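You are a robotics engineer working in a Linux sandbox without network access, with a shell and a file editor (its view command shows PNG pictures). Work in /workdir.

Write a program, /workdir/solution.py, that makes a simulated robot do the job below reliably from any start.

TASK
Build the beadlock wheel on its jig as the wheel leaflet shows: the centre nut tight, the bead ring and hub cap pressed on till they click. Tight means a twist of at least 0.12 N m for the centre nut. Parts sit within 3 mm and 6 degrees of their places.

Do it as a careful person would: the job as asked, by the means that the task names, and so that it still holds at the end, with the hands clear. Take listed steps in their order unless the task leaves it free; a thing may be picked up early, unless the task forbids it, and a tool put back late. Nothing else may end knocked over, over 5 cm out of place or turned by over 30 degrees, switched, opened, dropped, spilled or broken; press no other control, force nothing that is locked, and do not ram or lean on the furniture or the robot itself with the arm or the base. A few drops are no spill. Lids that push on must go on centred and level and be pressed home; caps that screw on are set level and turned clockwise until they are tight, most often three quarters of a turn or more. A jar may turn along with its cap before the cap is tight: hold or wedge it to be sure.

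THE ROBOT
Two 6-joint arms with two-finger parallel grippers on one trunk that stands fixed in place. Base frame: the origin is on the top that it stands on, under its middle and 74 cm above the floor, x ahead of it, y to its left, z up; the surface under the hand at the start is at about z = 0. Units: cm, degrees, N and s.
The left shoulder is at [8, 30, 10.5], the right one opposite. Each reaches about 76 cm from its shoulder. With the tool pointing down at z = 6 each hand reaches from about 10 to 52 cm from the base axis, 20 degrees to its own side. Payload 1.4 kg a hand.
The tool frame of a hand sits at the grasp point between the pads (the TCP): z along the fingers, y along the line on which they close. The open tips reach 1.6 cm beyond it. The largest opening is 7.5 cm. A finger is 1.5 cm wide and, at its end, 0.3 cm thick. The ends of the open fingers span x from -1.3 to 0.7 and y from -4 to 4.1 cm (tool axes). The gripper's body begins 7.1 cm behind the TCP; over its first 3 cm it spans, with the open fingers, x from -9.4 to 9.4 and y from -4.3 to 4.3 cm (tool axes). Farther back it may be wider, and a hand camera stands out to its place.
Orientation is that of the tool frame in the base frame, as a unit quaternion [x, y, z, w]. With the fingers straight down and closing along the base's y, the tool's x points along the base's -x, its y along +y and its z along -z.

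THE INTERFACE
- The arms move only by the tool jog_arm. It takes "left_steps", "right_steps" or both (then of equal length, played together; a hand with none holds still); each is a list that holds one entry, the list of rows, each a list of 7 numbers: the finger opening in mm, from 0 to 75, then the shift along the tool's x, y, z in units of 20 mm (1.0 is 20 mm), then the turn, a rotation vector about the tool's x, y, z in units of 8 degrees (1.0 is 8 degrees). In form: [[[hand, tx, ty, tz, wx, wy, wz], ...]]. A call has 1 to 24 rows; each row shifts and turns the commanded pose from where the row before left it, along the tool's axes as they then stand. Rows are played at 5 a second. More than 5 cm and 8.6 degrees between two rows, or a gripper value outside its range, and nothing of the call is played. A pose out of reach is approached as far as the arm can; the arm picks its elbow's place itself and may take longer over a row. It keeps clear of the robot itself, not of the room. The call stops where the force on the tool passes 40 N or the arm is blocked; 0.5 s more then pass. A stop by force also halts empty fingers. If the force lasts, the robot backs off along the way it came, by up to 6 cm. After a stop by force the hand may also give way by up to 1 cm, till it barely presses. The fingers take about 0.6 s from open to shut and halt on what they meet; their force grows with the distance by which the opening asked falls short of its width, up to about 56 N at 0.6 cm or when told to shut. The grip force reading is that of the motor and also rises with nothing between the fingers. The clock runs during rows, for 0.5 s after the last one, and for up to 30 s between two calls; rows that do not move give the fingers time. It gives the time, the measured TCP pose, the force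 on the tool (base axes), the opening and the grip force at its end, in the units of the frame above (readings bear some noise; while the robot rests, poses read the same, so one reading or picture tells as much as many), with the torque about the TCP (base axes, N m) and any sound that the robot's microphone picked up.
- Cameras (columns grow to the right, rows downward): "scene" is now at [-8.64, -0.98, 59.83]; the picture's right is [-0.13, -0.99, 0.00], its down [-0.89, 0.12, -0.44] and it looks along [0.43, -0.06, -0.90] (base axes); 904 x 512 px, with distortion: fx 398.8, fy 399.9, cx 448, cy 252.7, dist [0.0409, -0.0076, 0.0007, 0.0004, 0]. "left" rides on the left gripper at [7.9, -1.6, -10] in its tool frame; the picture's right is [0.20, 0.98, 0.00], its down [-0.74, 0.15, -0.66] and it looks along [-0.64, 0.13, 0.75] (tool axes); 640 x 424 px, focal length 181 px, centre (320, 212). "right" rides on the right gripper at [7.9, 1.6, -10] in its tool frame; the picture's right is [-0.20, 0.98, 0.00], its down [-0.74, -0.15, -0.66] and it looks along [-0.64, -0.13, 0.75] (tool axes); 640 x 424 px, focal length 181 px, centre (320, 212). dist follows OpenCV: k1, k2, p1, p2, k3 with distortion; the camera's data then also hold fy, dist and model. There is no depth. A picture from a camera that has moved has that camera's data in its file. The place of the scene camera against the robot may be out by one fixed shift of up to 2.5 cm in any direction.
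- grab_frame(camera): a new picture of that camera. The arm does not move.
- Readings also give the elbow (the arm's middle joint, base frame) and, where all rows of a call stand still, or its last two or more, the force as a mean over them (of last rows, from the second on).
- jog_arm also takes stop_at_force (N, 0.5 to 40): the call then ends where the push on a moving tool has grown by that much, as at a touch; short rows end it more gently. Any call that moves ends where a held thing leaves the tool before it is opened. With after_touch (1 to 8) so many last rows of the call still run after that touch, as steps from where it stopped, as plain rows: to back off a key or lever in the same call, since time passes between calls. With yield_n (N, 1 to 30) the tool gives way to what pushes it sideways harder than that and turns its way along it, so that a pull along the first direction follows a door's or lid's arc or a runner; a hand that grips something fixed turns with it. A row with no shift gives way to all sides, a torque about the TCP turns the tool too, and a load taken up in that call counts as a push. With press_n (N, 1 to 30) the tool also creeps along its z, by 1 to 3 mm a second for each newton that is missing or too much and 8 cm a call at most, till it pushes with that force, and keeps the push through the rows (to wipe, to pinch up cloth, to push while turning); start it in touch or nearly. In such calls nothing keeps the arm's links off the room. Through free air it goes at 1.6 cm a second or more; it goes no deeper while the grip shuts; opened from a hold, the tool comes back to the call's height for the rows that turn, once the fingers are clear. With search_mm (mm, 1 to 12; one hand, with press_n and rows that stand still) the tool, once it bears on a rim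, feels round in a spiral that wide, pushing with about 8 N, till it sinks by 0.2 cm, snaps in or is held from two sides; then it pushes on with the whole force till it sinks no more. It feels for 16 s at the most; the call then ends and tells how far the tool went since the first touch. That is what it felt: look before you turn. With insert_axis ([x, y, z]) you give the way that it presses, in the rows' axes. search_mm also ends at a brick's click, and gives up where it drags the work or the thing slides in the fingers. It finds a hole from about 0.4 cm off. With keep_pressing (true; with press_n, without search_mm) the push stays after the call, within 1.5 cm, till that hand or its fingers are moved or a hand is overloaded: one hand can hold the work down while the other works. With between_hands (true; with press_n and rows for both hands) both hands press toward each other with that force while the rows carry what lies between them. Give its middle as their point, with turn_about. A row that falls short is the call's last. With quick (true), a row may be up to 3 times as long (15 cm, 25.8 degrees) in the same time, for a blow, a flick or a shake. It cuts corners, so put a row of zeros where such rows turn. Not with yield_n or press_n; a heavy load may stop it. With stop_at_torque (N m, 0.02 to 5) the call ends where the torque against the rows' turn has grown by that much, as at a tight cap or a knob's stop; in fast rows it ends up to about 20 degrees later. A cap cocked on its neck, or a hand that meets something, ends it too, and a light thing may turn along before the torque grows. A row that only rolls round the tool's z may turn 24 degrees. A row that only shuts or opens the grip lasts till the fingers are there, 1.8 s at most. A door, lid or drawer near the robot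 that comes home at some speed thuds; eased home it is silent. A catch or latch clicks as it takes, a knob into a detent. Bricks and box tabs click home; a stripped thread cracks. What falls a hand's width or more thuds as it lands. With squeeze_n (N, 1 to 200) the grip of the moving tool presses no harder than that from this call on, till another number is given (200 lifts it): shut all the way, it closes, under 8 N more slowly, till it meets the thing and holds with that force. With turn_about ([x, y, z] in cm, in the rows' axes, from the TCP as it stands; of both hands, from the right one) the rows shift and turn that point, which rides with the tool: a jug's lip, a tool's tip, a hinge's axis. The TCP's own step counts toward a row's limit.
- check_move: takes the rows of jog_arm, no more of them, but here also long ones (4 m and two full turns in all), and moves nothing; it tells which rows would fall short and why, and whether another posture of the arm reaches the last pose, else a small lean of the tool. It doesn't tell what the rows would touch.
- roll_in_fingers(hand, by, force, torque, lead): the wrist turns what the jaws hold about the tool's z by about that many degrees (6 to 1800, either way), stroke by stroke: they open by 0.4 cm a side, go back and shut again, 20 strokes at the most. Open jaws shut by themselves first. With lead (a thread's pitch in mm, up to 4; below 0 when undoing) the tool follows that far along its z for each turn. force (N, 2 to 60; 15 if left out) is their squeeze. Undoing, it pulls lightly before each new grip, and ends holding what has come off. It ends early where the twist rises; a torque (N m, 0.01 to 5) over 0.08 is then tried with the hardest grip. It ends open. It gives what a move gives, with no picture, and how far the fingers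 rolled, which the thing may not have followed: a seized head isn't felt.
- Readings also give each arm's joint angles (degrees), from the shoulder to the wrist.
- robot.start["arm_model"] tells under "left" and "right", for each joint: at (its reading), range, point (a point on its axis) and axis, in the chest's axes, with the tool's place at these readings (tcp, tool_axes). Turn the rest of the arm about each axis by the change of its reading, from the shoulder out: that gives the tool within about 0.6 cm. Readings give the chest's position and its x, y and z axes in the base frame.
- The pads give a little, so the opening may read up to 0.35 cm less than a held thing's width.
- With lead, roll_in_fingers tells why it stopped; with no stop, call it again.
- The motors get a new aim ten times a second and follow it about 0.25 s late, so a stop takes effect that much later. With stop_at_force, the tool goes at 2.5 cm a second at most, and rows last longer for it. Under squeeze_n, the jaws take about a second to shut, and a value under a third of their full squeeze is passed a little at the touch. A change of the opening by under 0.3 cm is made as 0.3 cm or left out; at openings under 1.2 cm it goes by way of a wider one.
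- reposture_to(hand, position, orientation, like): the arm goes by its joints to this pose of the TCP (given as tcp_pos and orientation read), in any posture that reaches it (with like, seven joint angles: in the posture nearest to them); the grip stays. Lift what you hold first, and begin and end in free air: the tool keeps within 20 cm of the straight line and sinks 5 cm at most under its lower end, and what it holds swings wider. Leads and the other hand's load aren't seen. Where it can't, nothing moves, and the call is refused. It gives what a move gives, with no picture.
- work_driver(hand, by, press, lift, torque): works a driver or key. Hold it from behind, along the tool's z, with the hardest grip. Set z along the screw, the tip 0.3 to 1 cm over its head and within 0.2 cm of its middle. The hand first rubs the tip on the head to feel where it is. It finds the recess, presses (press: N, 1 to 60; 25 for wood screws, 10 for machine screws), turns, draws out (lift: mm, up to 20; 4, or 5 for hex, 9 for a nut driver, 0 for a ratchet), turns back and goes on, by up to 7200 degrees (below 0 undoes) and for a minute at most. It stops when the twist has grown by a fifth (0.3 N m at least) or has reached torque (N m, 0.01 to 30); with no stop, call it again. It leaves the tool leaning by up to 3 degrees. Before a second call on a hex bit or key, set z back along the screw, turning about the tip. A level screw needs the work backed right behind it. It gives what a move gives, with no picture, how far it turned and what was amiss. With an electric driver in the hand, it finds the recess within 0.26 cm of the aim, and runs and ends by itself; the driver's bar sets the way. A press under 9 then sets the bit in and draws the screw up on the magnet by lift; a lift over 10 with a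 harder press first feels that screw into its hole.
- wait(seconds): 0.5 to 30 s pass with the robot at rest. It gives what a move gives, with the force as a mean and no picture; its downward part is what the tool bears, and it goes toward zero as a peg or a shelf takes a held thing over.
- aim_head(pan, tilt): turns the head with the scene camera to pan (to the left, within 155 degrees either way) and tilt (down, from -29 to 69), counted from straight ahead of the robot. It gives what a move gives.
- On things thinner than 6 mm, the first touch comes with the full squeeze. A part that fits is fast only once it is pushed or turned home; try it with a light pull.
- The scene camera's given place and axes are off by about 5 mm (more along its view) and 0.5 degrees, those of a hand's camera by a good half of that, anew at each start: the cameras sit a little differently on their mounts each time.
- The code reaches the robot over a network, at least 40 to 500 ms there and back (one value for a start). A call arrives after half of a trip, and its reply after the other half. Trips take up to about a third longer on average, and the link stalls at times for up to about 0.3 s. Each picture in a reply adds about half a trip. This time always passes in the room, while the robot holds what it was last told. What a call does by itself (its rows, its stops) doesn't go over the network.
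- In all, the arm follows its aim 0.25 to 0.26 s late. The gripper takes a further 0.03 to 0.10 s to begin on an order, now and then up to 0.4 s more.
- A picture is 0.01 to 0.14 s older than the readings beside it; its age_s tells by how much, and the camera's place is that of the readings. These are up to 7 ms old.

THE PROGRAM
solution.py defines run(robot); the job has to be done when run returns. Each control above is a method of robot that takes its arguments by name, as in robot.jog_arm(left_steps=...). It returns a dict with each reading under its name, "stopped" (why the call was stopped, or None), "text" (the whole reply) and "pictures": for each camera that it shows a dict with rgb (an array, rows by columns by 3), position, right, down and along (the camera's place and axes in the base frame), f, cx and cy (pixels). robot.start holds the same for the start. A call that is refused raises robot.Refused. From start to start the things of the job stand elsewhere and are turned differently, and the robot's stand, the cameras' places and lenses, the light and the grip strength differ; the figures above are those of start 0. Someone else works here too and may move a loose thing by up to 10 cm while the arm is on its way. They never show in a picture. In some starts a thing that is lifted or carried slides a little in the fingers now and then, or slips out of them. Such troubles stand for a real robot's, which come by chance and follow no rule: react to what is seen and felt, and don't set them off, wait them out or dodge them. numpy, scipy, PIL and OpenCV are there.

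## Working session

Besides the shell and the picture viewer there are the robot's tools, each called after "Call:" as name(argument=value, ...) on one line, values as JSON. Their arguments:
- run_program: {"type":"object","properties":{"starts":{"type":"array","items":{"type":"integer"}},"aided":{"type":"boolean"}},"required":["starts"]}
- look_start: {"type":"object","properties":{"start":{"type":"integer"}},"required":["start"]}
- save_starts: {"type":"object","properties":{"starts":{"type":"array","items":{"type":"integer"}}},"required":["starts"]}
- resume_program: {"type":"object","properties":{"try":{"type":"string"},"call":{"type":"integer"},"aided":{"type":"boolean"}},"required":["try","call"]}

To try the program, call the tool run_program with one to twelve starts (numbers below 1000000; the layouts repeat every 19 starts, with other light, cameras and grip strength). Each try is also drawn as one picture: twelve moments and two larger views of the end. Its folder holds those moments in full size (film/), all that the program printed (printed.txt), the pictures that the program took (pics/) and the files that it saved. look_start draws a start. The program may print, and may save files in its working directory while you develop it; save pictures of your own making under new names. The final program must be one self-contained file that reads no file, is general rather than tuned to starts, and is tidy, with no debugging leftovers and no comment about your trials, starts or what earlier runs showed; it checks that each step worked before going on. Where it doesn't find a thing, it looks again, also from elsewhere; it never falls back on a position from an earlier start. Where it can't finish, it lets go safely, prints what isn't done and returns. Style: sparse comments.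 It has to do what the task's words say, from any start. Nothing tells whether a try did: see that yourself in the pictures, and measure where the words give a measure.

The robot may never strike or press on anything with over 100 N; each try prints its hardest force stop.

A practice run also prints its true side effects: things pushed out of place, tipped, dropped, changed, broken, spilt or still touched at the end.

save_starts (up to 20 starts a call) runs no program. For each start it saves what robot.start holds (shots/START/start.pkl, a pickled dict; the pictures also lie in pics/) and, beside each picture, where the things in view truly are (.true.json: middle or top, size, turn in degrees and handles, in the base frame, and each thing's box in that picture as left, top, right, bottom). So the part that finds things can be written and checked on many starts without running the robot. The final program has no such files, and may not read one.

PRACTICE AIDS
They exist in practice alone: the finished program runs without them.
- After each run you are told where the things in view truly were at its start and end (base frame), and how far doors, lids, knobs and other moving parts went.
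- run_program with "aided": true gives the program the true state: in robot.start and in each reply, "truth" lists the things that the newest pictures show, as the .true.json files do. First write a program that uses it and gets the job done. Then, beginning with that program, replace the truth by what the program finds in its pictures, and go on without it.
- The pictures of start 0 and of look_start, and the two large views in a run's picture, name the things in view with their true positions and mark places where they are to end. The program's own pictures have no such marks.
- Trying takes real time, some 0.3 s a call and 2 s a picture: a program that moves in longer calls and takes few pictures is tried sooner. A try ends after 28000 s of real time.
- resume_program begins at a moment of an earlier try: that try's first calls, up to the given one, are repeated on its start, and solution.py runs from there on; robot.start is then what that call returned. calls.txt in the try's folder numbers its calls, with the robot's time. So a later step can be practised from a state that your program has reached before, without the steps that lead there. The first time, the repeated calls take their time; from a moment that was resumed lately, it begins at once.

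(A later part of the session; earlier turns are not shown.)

```bash
cd /workdir; ls; wc -l src/*.py; cat build.sh resume.sh
```

```text
build.sh
dev
exp
pics
resume.sh
runs
shots
solution.py
src
start0
v
  201 src/a_geometry.py
  139 src/b_vision.py
  255 src/c_arm.py
  252 src/d_parts.py
  143 src/e_room.py
  129 src/f_calibration.py
  228 src/g_bench.py
  240 src/h_handling.py
  126 src/i_fastening.py
   91 src/j_job.py
 1804 total
#!/bin/bash
# build.sh final | dev [experiment file]
cd /workdir
if [ "$1" = final ]; then cat src/*.py | grep -v '#dbg$' > solution.py
else cat src/*.py $2 dev/debug.py > solution.py; fi
python3 -c "import solution" && wc -l solution.py
#!/bin/bash
# resume.sh TRY CALL [exp]: dev build that resumes from a checkpoint
cd /workdir; python3 - "$@" <<'P'
import sys,pickle
d=pickle.load(open(f'runs/{sys.argv[1]}/dbg.pkl','rb')); c=int(sys.argv[2])
open('/tmp/res.py','w').write((open(sys.argv[3]).read() if len(sys.argv)>3 else '')+f"\nRESUME={d['states'][c]!r}\nRESUME_AT={c}\n")
P
./build.sh dev /tmp/res.py
```

```bash
cd /workdir; cat src/a_*.py src/b_*.py
```

```text
"""Builds the beadlock wheel on its jig. Lengths are in cm, angles in degrees, in the base frame."""
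import collections
import copy
import functools
import itertools
import re
from dataclasses import dataclass

import cv2
import numpy as np
from scipy.spatial import ConvexHull
from scipy.spatial.transform import Rotation

AHEAD, LEFT, UP = np.eye(3)


class Failure(Exception):
    """A step did not work."""


class Missing(Failure):
    """A part is nowhere to be seen."""


class Stopped(Failure):
    """The robot ended a move early."""


# ---------------------------------------------------------------- geometry

def norm(v):
    return np.linalg.norm(v, axis=-1)


def unit(v):
    v = np.asarray(v, float)
    return v / np.maximum(norm(v), 1e-9)[..., None]


def wrap(angle, period=360):
    return (angle + period / 2) % period - period / 2


def heading(v):
    return np.degrees(np.arctan2(v[1], v[0]))


def turn_between(a, b, axis):
    a, b = a - axis * (a @ axis), b - axis * (b @ axis)
    return np.degrees(np.arctan2(np.linalg.det([a, b, axis]), a @ b))


def rotation(turn):
    return cv2.Rodrigues(np.radians(np.asarray(turn, float)))[0]


def frame(position=(0, 0, 0), turn=(0, 0, 0)):
    """A pose from a position and a rotation vector or matrix."""
    pose = np.eye(4)
    pose[:3, :3] = turn if np.ndim(turn) == 2 else rotation(turn)
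    pose[:3, 3] = position
    return pose


def inverse(pose):
    return frame(-pose[:3, :3].T @ pose[:3, 3], pose[:3, :3].T)


def apply(pose, points):
    return np.asarray(points, float) @ pose[:3, :3].T + pose[:3, 3]


def nudged(pose, shift=(0, 0, 0), turn=(0, 0, 0)):
    """The pose shifted, and turned about its own origin, in base axes."""
    return frame(pose[:3, 3] + shift, frame(turn=turn)[:3, :3] @ pose[:3, :3])


def difference(pose, reference):
    """The shift and turn that nudge the reference into the pose."""
    turn = Rotation.from_matrix(pose[:3, :3] @ reference[:3, :3].T).as_rotvec(degrees=True)
    return pose[:3, 3] - reference[:3, 3], turn


def line(start, end, stride):
    """Poses from the start (left out) to the end, a stride apart."""
    shift, turn = difference(end, start)
    count = int(max(norm(shift) / stride, norm(turn) / 7)) + 1
    return [nudged(start, shift * k / count, turn * k / count) for k in range(1, count + 1)]


def eased(start, poses):
    """The same way, with its last stride slowed down."""
    shift, turn = difference(([start] + poses)[-2], poses[-1])
    return poses[:-1] + [nudged(poses[-1], shift * left, turn * left) for left in (0.45, 0.15, 0)]


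def tilt_of(pose):
    return np.degrees(np.arccos(np.clip(pose[2, 2], -1, 1)))


def compass(count, phase=0):
    angles = np.radians(phase + np.arange(count) * 360 / count)
    return np.stack([np.cos(angles), np.sin(angles), np.zeros(count)], axis=1)


def lattice(*ticks):
    return np.array(list(itertools.product(*ticks)), float)


def grid(reach, step):
    """Level offsets that fill a disc."""
    ticks = np.arange(-int(reach / step), int(reach / step) + 1) * step
    offsets = lattice(ticks, ticks, [0])
    return offsets[norm(offsets) <= reach + 1e-6]


class Shape:
    """A solid made of upright tubes, each (x, y, bore radius, outer radius, bottom, top)."""

    def __init__(self, *tubes):
        self.tubes = np.array(tubes, float)
        self.radius = (norm(self.tubes[:, :2]) + self.tubes[:, 3]).max()
        self.height = self.tubes[:, 5].max()
        self.skin = np.vstack([compass(int(8 + 8 * radius)) * radius + (x, y, z) for x, y, bore, outer, *ends in self.tubes
                               for z in ends for radius in np.arange(outer, bore, -0.9)])

    def shifted(self, shift):
        x, y, z = shift
        return Shape(*self.tubes + (x, y, 0, 0, z, z))

    def distance(self, points):
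        x, y, bore, outer, bottom, top = self.tubes.T
        radius = np.hypot(points[:, :1] - x, points[:, 1:2] - y)
        beside = np.maximum(radius - outer, np.where(bore > 0, bore - radius, -np.inf))
        above = np.maximum(points[:, 2:] - top, bottom - points[:, 2:])
        return np.where((beside > 0) & (above > 0), np.hypot(beside, above), np.maximum(beside, above)).min()

    def hides(self, eye, points, shrink=0.02):
        hidden = np.zeros(len(points), bool)
        rays = points - eye
        rise = np.where(np.abs(rays[:, 2]) < 1e-9, 1e-9, rays[:, 2])
        for x, y, bore, outer, bottom, top in self.tubes:
            ends = (np.array([[bottom + shrink], [top - shrink]]) - eye[2]) / rise
            first, last = np.clip(ends.min(0), 0, 1), np.clip(ends.max(0), 0, 1)
            start, flat = eye[:2] - (x, y), rays[:, :2]
            closest = np.clip(-(flat @ start) / np.maximum((flat ** 2).sum(1), 1e-9), first, last)
            near, enter, leave = (norm(start + flat * t[:, None]) for t in (closest, first, last))
            hidden |= (last > first) & (near < outer - shrink) & (np.maximum(enter, leave) > bore + shrink)
        return hidden

    def outline(self, eye, spacing):
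        """Points and tangents of the edges that can be seen from the eye."""
        points, tangents = [], []
        for x, y, bore, outer, bottom, top in self.tubes:
            for radius, z in itertools.product((outer, bore) if bore else (outer,), (bottom, top)):
                spokes = compass(max(12, int(6.3 * radius / spacing)))
                points.append(spokes * radius + (x, y, z))
                tangents.append(np.cross(UP, spokes))
            toward = eye[:2] - (x, y)
            if norm(toward) > 1.5 * outer:
                heights = np.arange(bottom + spacing, top - spacing / 2, 1.5 * spacing)
                for side in (-1, 1):
                    spoke = compass(1, heading(toward) + side * np.degrees(np.arccos(outer / norm(toward))))
                    points.append(spoke * outer + (x, y, 0) + heights[:, None] * UP)
                    tangents.append(np.tile(UP, (len(heights), 1)))
        points, tangents = np.vstack(points), np.vstack(tangents)
        seen = ~self.hides(eye, points)
        return points[seen], tangents[seen]


class Hulls:
    """A solid made of convex pieces, each given by its corners."""

    def __init__(self, *pieces):
        self.pieces = [ConvexHull(corners) for corners in pieces]

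    def hides(self, eye, points, grow=0.08):
        hidden = np.zeros(len(points), bool)
        for piece in self.pieces:
            height = piece.equations @ np.append(eye, 1) - grow
            slope = (points - eye) @ piece.equations[:, :3].T
            crossing = -height / np.where(slope == 0, 1e-9, slope)
            first = np.where(slope < 0, crossing, 0).max(1)
            hidden |= first < np.minimum(np.where(slope >= 0, crossing, 1).min(1), 1)
        return hidden

    def outline(self, eye, spacing):
        """Points and tangents of the silhouette."""
        points, tangents = [], []
        for piece in self.pieces:
            facing = piece.equations @ np.append(eye, 1) > 0
            for face, corner in np.argwhere(facing[:, None] & ~facing[piece.neighbors]):
                a, b = piece.points[np.delete(piece.simplices[face], corner)]
                count = int(norm(b - a) / spacing) + 1
                edge = a + (b - a) * (np.arange(count)[:, None] + 0.5) / count
                beside = 0.02 * unit(np.cross(b - a, a - eye))
                beyond = [self.hides(eye, eye + 3 * (edge + side * beside - eye), 0) for side in (-1, 1)]
                points.append(edge[beyond[0] != beyond[1]])
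                tangents.append(np.tile(unit(b - a), (len(points[-1]), 1)))
        return np.vstack(points), np.vstack(tangents)


# ---------------------------------------------------------------- pictures

class View:
    """A picture, the pose of its camera (right, down, along) and the solids that block its sight."""

    def __init__(self, picture, pose, blockers=()):
        rgb = np.ascontiguousarray(picture["rgb"])
        self.focal = np.array([picture["f"], picture.get("fy", picture["f"])])
        self.centre = np.array([picture["cx"], picture["cy"]]) - 0.5
        if picture.get("dist") is not None:
            lens = np.array([[self.focal[0], 0, self.centre[0]], [0, self.focal[1], self.centre[1]], [0, 0, 1]])
            rgb = cv2.undistort(rgb, lens, np.array(picture["dist"], float))
        self.image = cv2.GaussianBlur(rgb.astype(np.float32), (0, 0), 0.6)
        self.size = np.array(rgb.shape[1::-1])
        self.pose, self.blockers = pose, list(blockers)
        self.colours = self.colour_masks()

    @staticmethod
    def reported_pose(picture):
        axes = np.array([picture["right"], picture["down"], picture["along"]], float).T
        return frame(picture["position"], Rotation.from_matrix(axes).as_matrix())

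    @property
    def eye(self):
        return self.pose[:3, 3]

    def behind(self, things):
        """The same view, with these things blocking its sight as well."""
        view = copy.copy(self)
        view.blockers = self.blockers + [(thing.shape, thing.pose) for thing in things]
        return view

    def colour_masks(self):
        """Masks of the parts' colours, judged against the grey of the table."""
        spots = self.image[::4, ::4].reshape(-1, 3)
        greyish = spots[(spots.min(1) > 0.7 * spots.max(1)) & (spots[:, 1] >= np.median(spots[:, 1]))]
        balanced = (self.image + 3) / (np.median(greyish, axis=0) if len(greyish) else 150)
        red, green, blue = np.moveaxis(balanced, 2, 0)
        masks = {"red": (green < 0.55 * red) & (blue > 0.6 * green),
                 "brass": (blue < 0.68 * green) & (green < 1.05 * red) & (green > 0.45 * red),
                 "blue": red < 0.72 * blue,
                 "black": (balanced.max(2) < 0.45) & (balanced.min(2) > 0.55 * balanced.max(2)),
                 "grey": (green > 0.3) & (balanced.min(2) > 0.55 * balanced.max(2))}
        return {name: mask.astype(np.float32) for name, mask in masks.items()}

    def project(self, points):
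        local = (points - self.eye) @ self.pose[:3, :3]
        return local[..., :2] / np.maximum(local[..., 2:], 0.1) * self.focal + self.centre

    def on_level(self, pixels, z):
        flat = (np.asarray(pixels, float) - self.centre) / self.focal
        rays = np.concatenate([flat, np.ones_like(flat[..., :1])], axis=-1) @ self.pose[:3, :3].T
        return self.eye + rays * (z - self.eye[2]) / np.minimum(rays[..., 2:], -1e-3)

    def pixel_size(self, point):
        return max((point - self.eye) @ self.pose[:3, 2], 2.0) / self.focal[0]

    def sample(self, pixels, image=None):
        image = self.image if image is None else image
        flat = pixels.reshape(-1, 2).astype(np.float32)
        rows = np.resize(flat, (len(flat) // 512 + 1, 512, 2))
        values = cv2.remap(image, rows, None, cv2.INTER_LINEAR, borderMode=cv2.BORDER_REPLICATE)
        return values.reshape(-1, *image.shape[2:])[:len(flat)].reshape(pixels.shape[:-1] + image.shape[2:])

    def shows(self, points):
        pixels = self.project(points)
        seen = ((pixels > 3) & (pixels < self.size - 4)).all(1)
        for solid, pose in self.blockers:
            back = inverse(pose)
            seen &= ~solid.hides(apply(back, self.eye), apply(back, points))
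        return seen

    def edges(self, shape, pose, gap=2.0):
        """The shape's visible edge points in its own frame, with their pixels and normals in the picture."""
        local, tangents = shape.outline(apply(inverse(pose), self.eye), gap * self.pixel_size(pose[:3, 3]))
        seen = self.shows(apply(pose, local))
        local, tangents = local[seen], tangents[seen]
        pixels = self.project(apply(pose, local))
        along = unit(self.project(apply(pose, local + 0.01 * tangents)) - pixels)
        return local, pixels, along[:, ::-1] * (1, -1)

    def contrast(self, pixels, normals):
        a, b = self.sample(pixels + 0.7 * normals), self.sample(pixels - 0.7 * normals)
        return norm(a - b) / np.sqrt((a + b).mean(-1) + 30)

    def agreement(self, pixels, normals):
        """From 0 to 1: how well the picture bears out these edges."""
        across, along = self.contrast(pixels, normals), self.contrast(pixels, normals[..., ::-1] * (1, -1))
        return ((across - along) / (across + along + 0.5)).mean(-1)

    def support(self, shape, pose):
        _, pixels, normals = self.edges(shape, pose, 1.5)
        return self.agreement(pixels, normals) if len(pixels) >= 8 else 0.0

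    def search(self, shape, pose, offsets, toll=0.0):
        """The best of the pose's shifted copies, and its agreement less a toll on the shift."""
        local, _, normals = self.edges(shape, pose)
        if len(local) < 8:
            return pose, 0.0
        skip = len(local) // 130 + 1
        scores = self.agreement(self.project(apply(pose, local[::skip]) + offsets[:, None]), normals[::skip])
        scores = scores - toll * norm(offsets)
        return nudged(pose, offsets[scores.argmax()]), scores.max()

    def nearest_edges(self, pixels, normals, reach):
        """How far along each normal the picture has an edge, and how sure that edge is."""
        steps = np.arange(-reach, reach + 0.01, 0.25)
        contrast = self.contrast(pixels[:, None] + normals[:, None] * steps[:, None], normals[:, None])
        contrast = cv2.GaussianBlur(contrast, (7, 1), 1.5, borderType=cv2.BORDER_REPLICATE)
        peaks = (contrast[:, 1:-1] >= contrast[:, :-2]) & (contrast[:, 1:-1] > contrast[:, 2:])
        best = (contrast[:, 1:-1] * peaks * np.exp(-1.5 * (steps[1:-1] / reach) ** 2)).argmax(1)
        rows = np.arange(len(pixels))
        before, peak, after = (contrast[rows, best + k] for k in range(3))
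        fraction = np.clip((before - after) / np.minimum(before - 2 * peak + after, -1e-6) / 2, -1, 1)
        return steps[best + 1] + 0.25 * fraction, peaks[rows, best] * peak ** 2 / (peak ** 2 + 1)

    def misfit(self, shape, pose, reach):
        """The normal equations of the shift and turn that bring the shape's edges onto the picture's."""
        local, pixels, normals = self.edges(shape, pose, 1.5)
        if len(local) < 8:
            return np.zeros((6, 6)), np.zeros(6)
        misses, weights = self.nearest_edges(pixels, normals, reach)
        weights = weights / (1 + (misses / (0.4 * reach)) ** 2) / 0.6 ** 2
        moved = [self.project(apply(nudged(pose, step[:3], step[3:]), local)) for step in np.eye(6) * 0.01]
        slopes = ((np.array(moved) - pixels) * normals).sum(-1) / 0.01
        return slopes * weights @ slopes.T, slopes @ (weights * misses)


def fit(views, shape, pose, spread, prior=None, widest=2.5):
    """The pose fitted to the edges, and its support. The spread's columns are the likely shifts and turns."""
    prior = pose if prior is None else prior
    spread = np.diag(spread) if np.ndim(spread) == 1 else spread
    amounts = np.linalg.lstsq(spread, np.concatenate(difference(pose, prior)), rcond=1e-6)[0]
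    for reach in (reach for reach in (12, 9, 7, 5, 3.5, 2.5, 2.0, 1.5, 1.5, 1.25, 1.25) if reach <= widest):
        stiffness, pull = map(sum, zip(*(view.misfit(shape, pose, reach) for view in views)))
        amounts += np.linalg.solve(spread.T @ stiffness @ spread + np.eye(len(amounts)), spread.T @ pull - amounts)
        pose = nudged(prior, *(spread @ amounts).reshape(2, 3))
    return pose, np.mean([view.support(shape, pose) for view in views])
```

```bash
cd /workdir; cat src/c_*.py src/d_*.py
```

```text
# ---------------------------------------------------------------- arms

FINGERTIP = 1.6
# Sections of a finger in the tool frame: z, least x, greatest x, thickness.
FINGER = np.array([(1.48, -0.55, 0.56, 0.24), (-1.37, -2.72, 0.71, 0.66), (-6.5, -4.85, 0.62, 2.9)])
HAND_BODY = np.vstack([lattice(np.linspace(-9.4, 2.9, 8), np.linspace(-4.3, 4.3, 6), (-7.1, -10)),
                       lattice((6, 8.5, 11), (-4, -1.3, 1.3, 4), (-8.3, -12.5)),
                       compass(12) * 5 + (-4.4, 0, -16), compass(12) * 8 + (-4.4, 0, -22)])


def tool_turn(yaw, pitch=0):
    """The fingers point down, tipped forward by the pitch; the camera looks along the yaw."""
    return rotation(yaw * UP) @ rotation(-pitch * LEFT) @ np.diag([-1.0, 1, -1])


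def finger_pieces(gap):
    return [[(x, side * (gap / 2 + y), z) for z, *xs, thickness in sections for x in xs for y in (0, thickness)]
            for sections in (FINGER[:2], FINGER[1:]) for side in (-1, 1)]


def hand_solid(gap):
    half = max(gap / 2 + 3, 5)
    return Hulls(*finger_pieces(gap), lattice((-9.4, 2.9), (-half, half), (-25, -6.5)))


@functools.lru_cache
def hand_skin(gap):
    points = [HAND_BODY]
    for z in (FINGERTIP, 1.2, 0.8, 0.3, -0.4, -1.3, -2.3, -3.5, -5, -6.5):
        back, front, thickness = (np.interp(-z, -FINGER[:, 0], column) for column in FINGER.T[1:])
        points += [lattice(np.linspace(back, front, 5), (gap / 2, gap / 2 + thickness), [z]) * (1, side, 1)
                   for side in (-1, 1)]
    return np.vstack(points)


class Kinematics:
    JOINTS = [0, 1, 3, 4, 5, 6]

    def __init__(self, model, chest):
        self.zero = np.array(model["at"])[self.JOINTS]
        self.limits = np.array(model["range"])[self.JOINTS]
        self.points = apply(chest, model["point"])[self.JOINTS]
        self.axes = unit(model["axis"])[self.JOINTS] @ chest[:3, :3].T
        self.tool = chest @ frame(model["tcp"], Rotation.from_matrix(np.transpose(model["tool_axes"])).as_matrix())
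        along = np.linalg.lstsq(self.axes[4:].T, self.points[5] - self.points[4], rcond=None)[0]
        self.wrist = self.points[5] - along[1] * self.axes[5]
        self.base = self.points[0] * (1, 1, 0)

    def chain(self, joints):
        """The tool's pose, and a point on each joint's axis and that axis."""
        carry, points, axes = np.eye(4), [], []
        for point, axis, angle in zip(self.points, self.axes, joints - self.zero):
            points.append(apply(carry, point))
            axes.append(carry[:3, :3] @ axis)
            turn = rotation(axis * angle)
            carry = carry @ frame(point - turn @ point, turn)
        return carry @ self.tool, np.array(points), np.array(axes)

    def pose(self, joints):
        return self.chain(joints)[0]

    def solve(self, pose):
        """Joint angles for the pose, elbow up; the elbow comes out straight where the pose is too far."""
        points, axes, hinge = self.points, self.axes, self.axes[1]
        carry = pose @ inverse(self.tool)
        wrist = apply(carry, self.wrist) - points[0]
        swing = turn_between(np.cross(hinge, UP), wrist, axes[0])
        back = rotation(-swing * axes[0])
        wrist, turn = back @ wrist + points[0], back @ carry[:3, :3]
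        last = turn @ axes[5]
        fifth = unit(np.cross(hinge, last)) * np.sign(np.linalg.det([hinge, axes[5], axes[4]]))
        pitch = turn_between(axes[4], fifth, hinge)
        pitched = rotation(pitch * hinge)
        lean = turn_between(pitched @ axes[5], last, fifth)
        roll = turn_between(rotation(lean * fifth) @ pitched @ self.tool[:3, 0], turn @ self.tool[:3, 0], last)
        span = wrist - pitched @ (self.wrist - points[3]) - points[1]
        upper, fore = points[2] - points[1], points[3] - points[2]
        cosine = (span @ span - upper @ upper - fore @ fore) / (2 * norm(upper) * norm(fore))
        elbow = np.degrees(np.arccos(np.clip(cosine, -1, 1))) - turn_between(upper, fore, hinge)
        shoulder = turn_between(upper + rotation(elbow * hinge) @ fore, span, hinge)
        return wrap(self.zero + (swing, shoulder, elbow, pitch - shoulder - elbow, lean, roll))

    def blend(self, readings, pose):
        """The joint angles that best suit both their own coarse readings and the tool's."""
        joints = np.array(readings)[self.JOINTS]
        tool, points, axes = self.chain(joints)
        trust = np.repeat([1.9, 0.6], 3)
        slopes = np.hstack([np.radians(np.cross(axes, tool[:3, 3] - points)), axes]) * trust
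        misses = np.concatenate(difference(pose, tool)) * trust
        return joints + np.linalg.solve(slopes @ slopes.T + np.eye(6), slopes @ misses)

    def margin(self, joints):
        return min((joints - self.limits[:, 0]).min(), (self.limits[:, 1] - joints).min())

    def gravity(self, joints):
        """Roughly the torque of the links' weight on each joint, in N m."""
        tool, points, axes = self.chain(joints)
        centres = np.array([points[0], points[1:3].mean(0), points[2:4].mean(0), *points[4:], apply(tool, (-3, 0, -8))])
        weights = np.triu(np.tile([0, 1.4, 1.0, 0.45, 0.4, 0.8], (6, 1))) * 0.0981
        levers = weights @ centres - weights.sum(1)[:, None] * points
        return (np.cross(levers, -UP) * axes).sum(1)


class Arm:
    """Moves one arm in true poses: its errors and its joints' friction are allowed for."""

    # Joint offsets, sag per N m, and the camera's shift and turn on its mount.
    USUAL_ERRORS = np.array([0, 0, 0, 0, 0, 0, 0, 0.03, 0.17, 0.2, 0.35, 0, 0, 0, 0, 0, 0, 0])
    ERROR_SPREAD = np.array([1, 1, 1, 2.5, 2.5, 2.5, 0.01, 0.02, 0.07, 0.1, 0.15, 0.01, 0.04, 0.04, 0.05, 0.2, 0.2, 0.2])
    BACKLASH = np.array([0.12, 0, 0, 0, 0.03, 0.04])
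    DEAD_BAND = np.array([0.14, 0.25, 0.25, 0.25, 0.18, 0.2])
    STIFFNESS = np.radians([80, 80, 80, 10, 10, 10])

    def __init__(self, robot, side):
        self.robot, self.side, start = robot, side, robot.start
        chest = frame(start["chest position"], Rotation.from_matrix(np.transpose(start["chest axes"])).as_matrix())
        self.kinematics = Kinematics(start["arm_model"][side], chest)
        self.base = self.kinematics.base
        self.errors, self.stance = self.USUAL_ERRORS, frame()
        self.slack, self.sounds = np.zeros(6), []
        self.joints = self.aim = self.kinematics.zero
        self.read(start)
        self.aim = self.joints
        self.mount = inverse(self.kinematics.pose(self.joints)) @ View.reported_pose(start["pictures"][side])
        self.opening = 7.5
        self.load = self.grip = None

    def read(self, reply):
        turn = Rotation.from_quat(reply[self.side + "_orientation"]).as_matrix()
        joints = self.kinematics.blend(reply[self.side + "_joint angles"], frame(reply[self.side + "_tcp_pos"], turn))
        self.slack = np.clip(self.slack - (joints - self.joints), -self.BACKLASH, self.BACKLASH)
        self.joints = joints
        self.gap = reply[self.side + "_finger_gap"]
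        self.force = np.array(reply[self.side + "_wrist_force"])
        self.torque = np.array(reply[self.side + "_ft_torque"])
        self.sounds += re.findall("[a-z]+", str(reply.get("heard") or ""))
        self.reply = reply  #dbg

    def bent(self, joints, errors):
        return joints + errors[:6] + errors[6:12] * self.kinematics.gravity(joints)

    def pose_at(self, joints):
        return self.stance @ self.kinematics.pose(self.bent(joints, self.errors))

    def camera_on_tool(self, errors):
        return frame(errors[12:15], errors[15:]) @ self.mount

    @property
    def pose(self):
        return self.pose_at(self.joints + self.slack)

    def solve(self, pose):
        """What the joints read when the tool truly is at the pose."""
        true = self.kinematics.solve(inverse(self.stance) @ pose)
        guess = true - self.errors[:6]
        return guess + true - self.bent(guess, self.errors)

    def margin(self, pose):
        return self.kinematics.margin(self.solve(pose))

    def snapshot(self):
        return self.robot.grab_frame(camera=self.side)["pictures"][self.side], self.joints + self.slack, self.gap

    def view(self, picture, joints, gap):
        tool = self.pose_at(joints)
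        return View(picture, tool @ self.camera_on_tool(self.errors), [(hand_solid(gap), tool)])

    def look(self):
        return keep(self, self.view(*self.snapshot()))  #dbg
        return self.view(*self.snapshot())

    def row(self, start, end):
        shift, turn = difference(inverse(start) @ end, np.eye(4))
        return [float(self.opening * 10), *(shift / 2).tolist(), *(turn / 8).tolist()]

    def rows(self, aims):
        poses = [self.kinematics.pose(self.aim)]
        for aim in aims:
            poses += line(poses[-1], self.kinematics.pose(aim), 4.5)
        return list(map(self.row, poses, poses[1:]))

    def may_go(self, poses):
        """Whether the robot, which keeps clear of itself, would let the tool end up at the last of these poses."""
        poses = [self.kinematics.pose(joints) for joints in (self.aim, *map(self.solve, poses))]
        answer = self.robot.check_move(**{self.side + "_steps": [list(map(self.row, poses, poses[1:]))]})
        note('  check', answer["text"][:200])  #dbg
        return "no clear posture" not in answer["text"]

    def play(self, aims, **options):
        """Commands these joint angles one after the other."""
        if min(map(self.kinematics.margin, aims)) < min(0.3, self.kinematics.margin(self.aim) - 0.1):
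            raise Failure(f"a move is out of the {self.side} arm's reach")
        rows = self.rows(aims)
        for first in range(0, len(rows), 24):
            try:
                reply = self.robot.jog_arm(**{self.side + "_steps": [rows[first:first + 24]]}, **options)
            except self.robot.Refused as refusal:
                raise Failure(f"a move was refused: {refusal}") from refusal
            self.read(reply)
            trouble = reply["stopped"] or next((key for key in reply if "out of reach" in key), None)
            if trouble:
                self.aim = self.joints
                note('STOP', trouble, self.pose[:3, 3], self.force, self.torque, self.gap)  #dbg
                raise Stopped(trouble)
        self.aim = aims[-1]
        trace(self, len(rows), options)  #dbg

    def follow(self, poses, free=True, **options):
        """Leads each joint by its dead band. A move through free air also shows how far the command has drifted."""
        aims, aim, last = [], self.aim, self.joints + self.slack
        for pose in poses:
            joints = self.solve(pose)
            sense = np.sign(joints - last) * (np.abs(joints - last) > 0.08)
            aim = np.where(sense, joints + sense * (self.DEAD_BAND + self.BACKLASH), aim)
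            last = np.where(sense, joints, last)
            aims.append(aim)
        moved = aim != self.aim
        self.play(aims + [aim], **options)
        drift = self.joints + self.slack - last
        if free and np.abs(drift).max() > 1.2 and norm(self.force) < 4:
            note('RESYNC', drift, self.force)  #dbg
            self.aim = self.aim + drift
            self.move(poses[-1], free=False)
        elif free:
            self.aim = self.aim + 0.5 * moved * np.clip(drift, -0.8, 0.8)

    def move(self, goal, stride=1.0, **options):
        self.follow(eased(self.pose, line(self.pose, goal, stride)), **options)

    def settle(self, goal, tolerance=0.06, sway=0.3):
        """The joints stick over short ways, so each try takes a run-up."""
        for _ in range(4):
            miss = difference(self.pose, goal)[0]
            note('  settle', miss * 10, difference(self.pose, goal)[1])  #dbg
            if norm(miss * (1, 1, 0.3)) < tolerance and norm(difference(self.pose, goal)[1]) < 0.7:
                break
            across = unit(np.cross(goal[:3, 3] - self.base, UP))
            aside = sway * np.sign(miss @ across) * (abs(miss @ across) > 0.6 * tolerance)
            start = nudged(goal, 0.7 * UP + aside * across)
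            self.follow(line(self.pose, start, 1.5) + [start] + eased(start, line(start, goal, 0.4)))

    def set_fingers(self, opening, **options):
        """Also takes the lead off the joints, which would creep meanwhile."""
        self.opening = min(opening, 7.5)
        self.play([self.joints] * 3, **options)

    def press(self, pose, force):
        """Pushes straight down with the fingertips, which rest on something at about this pose."""
        joints = self.solve(pose)
        tool, points, axes = self.kinematics.chain(joints)
        torques = np.cross(axes, apply(tool, FINGERTIP * UP) - points) @ -UP * force / 100
        aim = joints + torques / self.STIFFNESS
        self.play([*np.linspace(self.aim, aim, 4)[1:], aim])


# ---------------------------------------------------------------- the wheel's parts

SCREWS = lattice((-3.4, 3.4), (-4.4, 4.4), [0.88])
POCKETS = compass(4, 45) * 1.49
JIG = Shape((0, 0, 0, 2.5, 0.8, 2.2), *[(x, y, 0, 0.37, 0.8, z) for x, y, z in SCREWS])
JIG_PLATE = Shape((0, 0, 0, 5.2, 0, 0.8), *[(x, y, 0, 0.9, 0, z) for x, y, z in SCREWS])


@dataclass(eq=False)
class Kind:
    name: str
    colour: str
    shape: Shape
    rim: tuple = ()         # radius and height of its clearest circle
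    seat: float = 0         # height of its foot on the jig
    entry: float = 0        # how far above its seat it meets the first close fit
    width: float = 0        # between the fingers
    tips: float = 0         # height of the fingertips over its foot
    offset: tuple = (0, 0)  # of the fingers from its axis, along the tool's x and y
    period: float = 0       # the turn after which it looks the same, unless it is round
    count: int = 1

    @property
    def small(self):
        return self.shape.radius < 1.5

    def righted(self, pose):
        """The same pose, counted right way up if both ends of the part are alike."""
        if pose[2, 2] < 0 and self in (WEIGHT, INNER, TYRE):
            return pose @ frame(self.shape.height * UP, 180 * AHEAD)
        return pose


REAR = Kind("rear rim half", "grey",
            Shape((0, 0, 0, 3, 0, 0.25), (0, 0, 2.23, 2.37, 0.25, 1.7), (0, 0, 0, 0.38, 1.7, 6.6),
                  (0, 0, 0, 2.3, 0.2, 0.7), *[(x, y, 0.65, 0.8, 0.7, 1.7) for x, y, _ in POCKETS]),
            rim=(2.3, 1.7), seat=2.2, entry=0.45, width=4.74, tips=0.5, period=90)
WEIGHT = Kind("brass weight", "brass", Shape((0, 0, 0, 0.6, 0.05, 2.15)),
              rim=(0.58, 2.2), seat=2.9, entry=1.0, width=1.2, tips=1.2, count=4)
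INNER = Kind("inner ring", "blue", Shape((0, 0, 2.45, 2.65, 0, 2.6)),
             rim=(2.55, 2.6), seat=2.5, entry=1.45, width=5.3, tips=1.0)
TYRE = Kind("tyre", "black", Shape((0, 0, 3, 6, 0, 4), (0, 0, 2.75, 3.1, 0.3, 3.7)),
            rim=(5.7, 4), seat=2.5, entry=2.6, width=3.4, tips=2.8, offset=(0.35, 4.3))
FRONT = Kind("front rim half", "black",
             Shape((0, 0, 2.2, 2.95, 1.4, 1.6), (0, 0, 2.2, 2.38, 0, 1.45), (0, 0, 0.47, 1, 0, 2)),
             rim=(2.95, 1.5), seat=5.1, entry=3.7, width=2.0, tips=1.1, period=60)
BEAD = Kind("bead ring", "red", Shape((0, 0, 2.03, 2.85, 0.3, 0.8), (0, 0, 2.03, 2.17, 0, 0.35)),
            rim=(2.8, 0.85), seat=6.62, entry=0.3, width=5.7, tips=0.3)
NUT = Kind("centre nut", "brass", Shape((0, 0, 0.4, 1, 0.2, 1), (0, 0, 0.4, 0.85, 0, 0.3)),
           rim=(0.98, 1), seat=7.8, entry=1.0, width=2.0, tips=0.25)
CAP = Kind("hub cap", "red", Shape((0, 0, 0, 0.75, 0, 1.1)),
           rim=(0.73, 1.1), seat=8.25, entry=0.55, width=1.5, tips=0.25)
KINDS = REAR, WEIGHT, INNER, TYRE, FRONT, BEAD, NUT, CAP
THUMB_NUT = Kind("gearbox's thumb nut", "red", Shape((0, 0, 0.25, 0.9, 0, 1.2)))


@dataclass(eq=False)
class Thing:
    shape: Shape
    pose: np.ndarray

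    @property
    def place(self):
        return self.pose[:3, 3]

    @property
    def middle(self):
        return apply(self.pose, self.shape.height / 2 * UP)

    @property
    def skin(self):
        return apply(self.pose, self.shape.skin)

    def distance(self, points):
        return self.shape.distance(apply(inverse(self.pose), points))


class Part(Thing):
    def __init__(self, kind, pose):
        super().__init__(kind.shape, pose)
        self.kind, self.lost, self.tried = kind, False, []

    def lose(self, why):
        self.lost = True
        return Failure(f"the {self.kind.name} {why}")


def turned_about_middle(kind, pose, turn):
    middle = frame(kind.shape.height / 2 * UP)
    return nudged(pose @ middle, turn=turn) @ inverse(middle)


def laid_flat(kind, pose):
    """The nearest pose in which the part rests on the table."""
    pose = turned_about_middle(kind, pose, wrap(tilt_of(pose), 90) * unit(np.cross(pose[:3, 2], UP)))
    return kind.righted(nudged(pose, -min(Part(kind, pose).skin[:, 2].min(), pose[2, 3]) * UP))


# ---------------------------------------------------------------- finding the parts

def colour_overlap(view, kind, pose):
    """From 0 to 1: how well the patch of the part's colour matches its silhouette."""
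    middle = apply(pose, kind.shape.height / 2 * UP)
    reach = 1.2 * np.hypot(kind.shape.radius, kind.shape.height / 2)
    across = np.linalg.svd([middle - view.eye])[2][::-1]
    points = middle + grid(reach, reach / 12) @ across
    points = points[view.shows(points)]
    back = inverse(pose)
    inside = kind.shape.hides(apply(back, view.eye), apply(back, 2 * points - view.eye))
    coloured = view.sample(view.project(points), view.colours[kind.colour]) > 0.5
    either = inside if kind.colour in ("grey", "black") else inside | coloured
    return (inside & coloured).sum() / max(either.sum(), 60)


def likeness(view, kind, pose, by_colour=1.0):
    return view.support(kind.shape, pose) * (1 - by_colour + by_colour * colour_overlap(view, kind, pose))


def match(view, kind, pose, reach, turns=(0,)):
    """The pose near the given one, at its level, where the part best fits the picture."""
    step = max(view.pixel_size(pose[:3, 3]), reach / 14)
    found = [view.search(kind.shape, pose @ frame(turn=turn * UP), grid(reach, step)) for turn in turns]
    pose = max(found, key=lambda pair: pair[1])[0]
    return view.search(kind.shape, pose, grid(step, step / 3))[0]


def refit(view, kind, expected, offsets, spread):
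    """The part's pose and its likeness, if it is as expected or has moved by one of the offsets."""
    moved, _ = view.search(kind.shape, expected, offsets, 0.06)
    poses = [fit([view], kind.shape, start, spread)[0] for start in (expected, moved)]
    if not kind.small:
        poses.append(fit([view], kind.shape, moved, 3 * np.array(spread), widest=9)[0])
    scores = [likeness(view, kind, pose, 0.65) - handicap for pose, handicap in zip(poses, (0, 0.03, 0.06))]
    return poses[np.argmax(scores)], max(scores)


def any_turn(kind):
    return np.arange(0, 90, 10) if kind is REAR else (0,)


def circle_places(view, kind, middle, level):
    """Places where the picture has a circle of the part's size and colour."""
    step = 0.16
    radius, z = kind.rim
    xs, ys = np.arange(-4, middle[0] + 28, step), middle[1] + np.arange(-46, 40, step)
    points = np.stack(np.meshgrid(xs, ys, level + z, indexing="ij"), axis=-1)[:, :, 0]
    pixels = view.project(points)
    inside = ((pixels > 2) & (pixels < view.size - 3)).all(-1)
    shade = view.sample(pixels, np.sqrt(view.image.min(2) + 10))
    slope = cv2.Sobel(shade, -1, 0, 1) + 1j * cv2.Sobel(shade, -1, 1, 0)
    edges = inside * slope ** 2 / (np.abs(slope) ** 2 + 4)
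    ticks = np.arange(-int(radius / step) - 2, int(radius / step) + 3) * step
    spokes = ticks[:, None] + 1j * ticks
    ring = np.exp(-((np.abs(spokes) - radius) / step) ** 2).astype(np.float32)
    kernel = ring * np.exp(2j * np.angle(spokes)) / ring.sum()
    response = cv2.filter2D(edges.real, -1, kernel.real) + cv2.filter2D(edges.imag, -1, kernel.imag)
    band = ((np.abs(spokes) < radius) & (np.abs(spokes) > radius - 0.5)).astype(np.float32)
    response = (response + 0.1) * cv2.filter2D(inside * view.sample(pixels, view.colours[kind.colour]), -1, band / band.sum())
    peaks = (response == cv2.dilate(response, np.ones((11, 11)))) & (response > 0.06)
    return points[peaks][np.argsort(-response[peaks])[:4]] - z * UP


def blob_places(view, kind, middle, level):
    """Places where the picture has a patch of about the part's size and colour."""
    _, _, stats, centres = cv2.connectedComponentsWithStats(view.colours[kind.colour].astype(np.uint8))
    places = view.on_level(centres[1:], level + kind.shape.height / 2) * (1, 1, 0) + level * UP
    return [place for place, area in zip(places, stats[1:, cv2.CC_STAT_AREA])
            if area > 12 and 0.6 < area * view.pixel_size(place) ** 2 < 9 and norm(place - middle) < 60]


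def likely_places(view, kind, middle, level=0):
    return (blob_places if kind.small else circle_places)(view, kind, middle, level)


def is_thumb_nut(view, pose):
    """The gearbox's thumb nuts look much like the hub cap."""
    nut = match(view, THUMB_NUT, frame(Part(CAP, pose).middle * (1, 1, 0)), 0.3)
    return likeness(view, THUMB_NUT, nut) > likeness(view, CAP, pose)


def sightings(view, kind, middle):
    """Upright poses in which the picture may show the part, each with its likeness."""
    found = []
    for place in likely_places(view, kind, middle):
        pose = match(view, kind, frame(place), 0.5, any_turn(kind))
        score = likeness(view, kind, pose)
        if score > 0.12 and not (kind is CAP and is_thumb_nut(view, pose)):
            found.append((pose, score))
    return found


def tally(views, kind, middle):
    """The poses on which several pictures agree, each with its support."""
    groups = []
    for view in views:
        for pose, score in sightings(view, kind, middle):
            weight = score ** 2 / view.pixel_size(pose[:3, 3])
            group = next((group for group in groups if norm(group[0][0][:3, 3] - pose[:3, 3]) < 1), None)
            if group is None:
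                groups.append([(pose, score, weight, view)])
            elif group[-1][3] is not view:
                group.append((pose, score, weight, view))
    agreed = []
    for group in groups:
        poses, scores, weights, _ = zip(*group)
        if len(group) > 1:
            place = np.average([pose[:3, 3] for pose in poses], axis=0, weights=weights)
            support = np.mean(sorted(scores)[-3:]) * len(group) / (len(group) + 1)
            agreed.append((frame(place, poses[np.argmax(weights)][:3, :3]), support))
    return agreed


def locate(views, kind, guesses):
    """The poses near these guesses, at any tilt, in which the pictures show the part, each with its likeness."""
    def mean_likeness(pose):
        return np.mean(sorted(likeness(view, kind, pose) for view in views)[-3:])

    if kind.small:
        tips = [*compass(12)[:12 if kind is CAP else 6] * 90] + [180 * AHEAD] * (kind is CAP)
    else:
        tips = compass(6) * 25
    guesses = sorted(guesses, key=lambda pose: -sum(colour_overlap(view, kind, pose) for view in views))
    starts, found = [], []
    for guess in guesses:
        if len(starts) < 4 and all(norm(difference(guess, start)[0]) > 1.4 for start in starts):
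            starts.append(guess)
    for start, tip in itertools.product(starts, [0 * UP, *tips]):
        pose = turned_about_middle(kind, start, tip)
        pose, _ = fit(views, kind.shape, pose, [0.6, 0.6, 0.6, 12, 12, 12], widest=5 if kind.small else 12)
        flat, _ = fit(views, kind.shape, laid_flat(kind, pose), [0.2, 0.2, 0, 0, 0, 8], widest=2)
        found += [(kind.righted(pose), 0.85 * mean_likeness(pose)), (flat, mean_likeness(flat))]
    return found


def spoke_turn(view, pose):
    """The front half's pose, turned so that its x axis runs between two spokes."""
    spokes = compass(72)
    points = apply(pose, (spokes * np.linspace(1.2, 2.1, 7)[:, None, None] + 0.9 * UP).reshape(-1, 3))
    seen = view.behind([Thing(FRONT.shape, pose)]).shows(points)
    shade = np.log(view.sample(view.project(points)).mean(1) + 10)
    wave = np.tile(np.exp(6j * np.radians(heading(spokes.T))), 7)
    phase = np.angle(((shade - np.average(shade, weights=seen + 1e-9)) * seen) @ wave, deg=True)
    return pose @ frame(turn=phase / 6 * UP)


def pinpoint(view, kind, pose, reach):
    """The part's exact pose on the table from a close picture, and its likeness."""
    pose = match(view, kind, pose, reach, any_turn(kind))
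    pose, _ = fit([view], kind.shape, pose, [0.15, 0.15, 0, 0, 0, 5 * (kind is REAR)])
    return spoke_turn(view, pose) if kind is FRONT else pose, likeness(view, kind, pose, 0.65)
```

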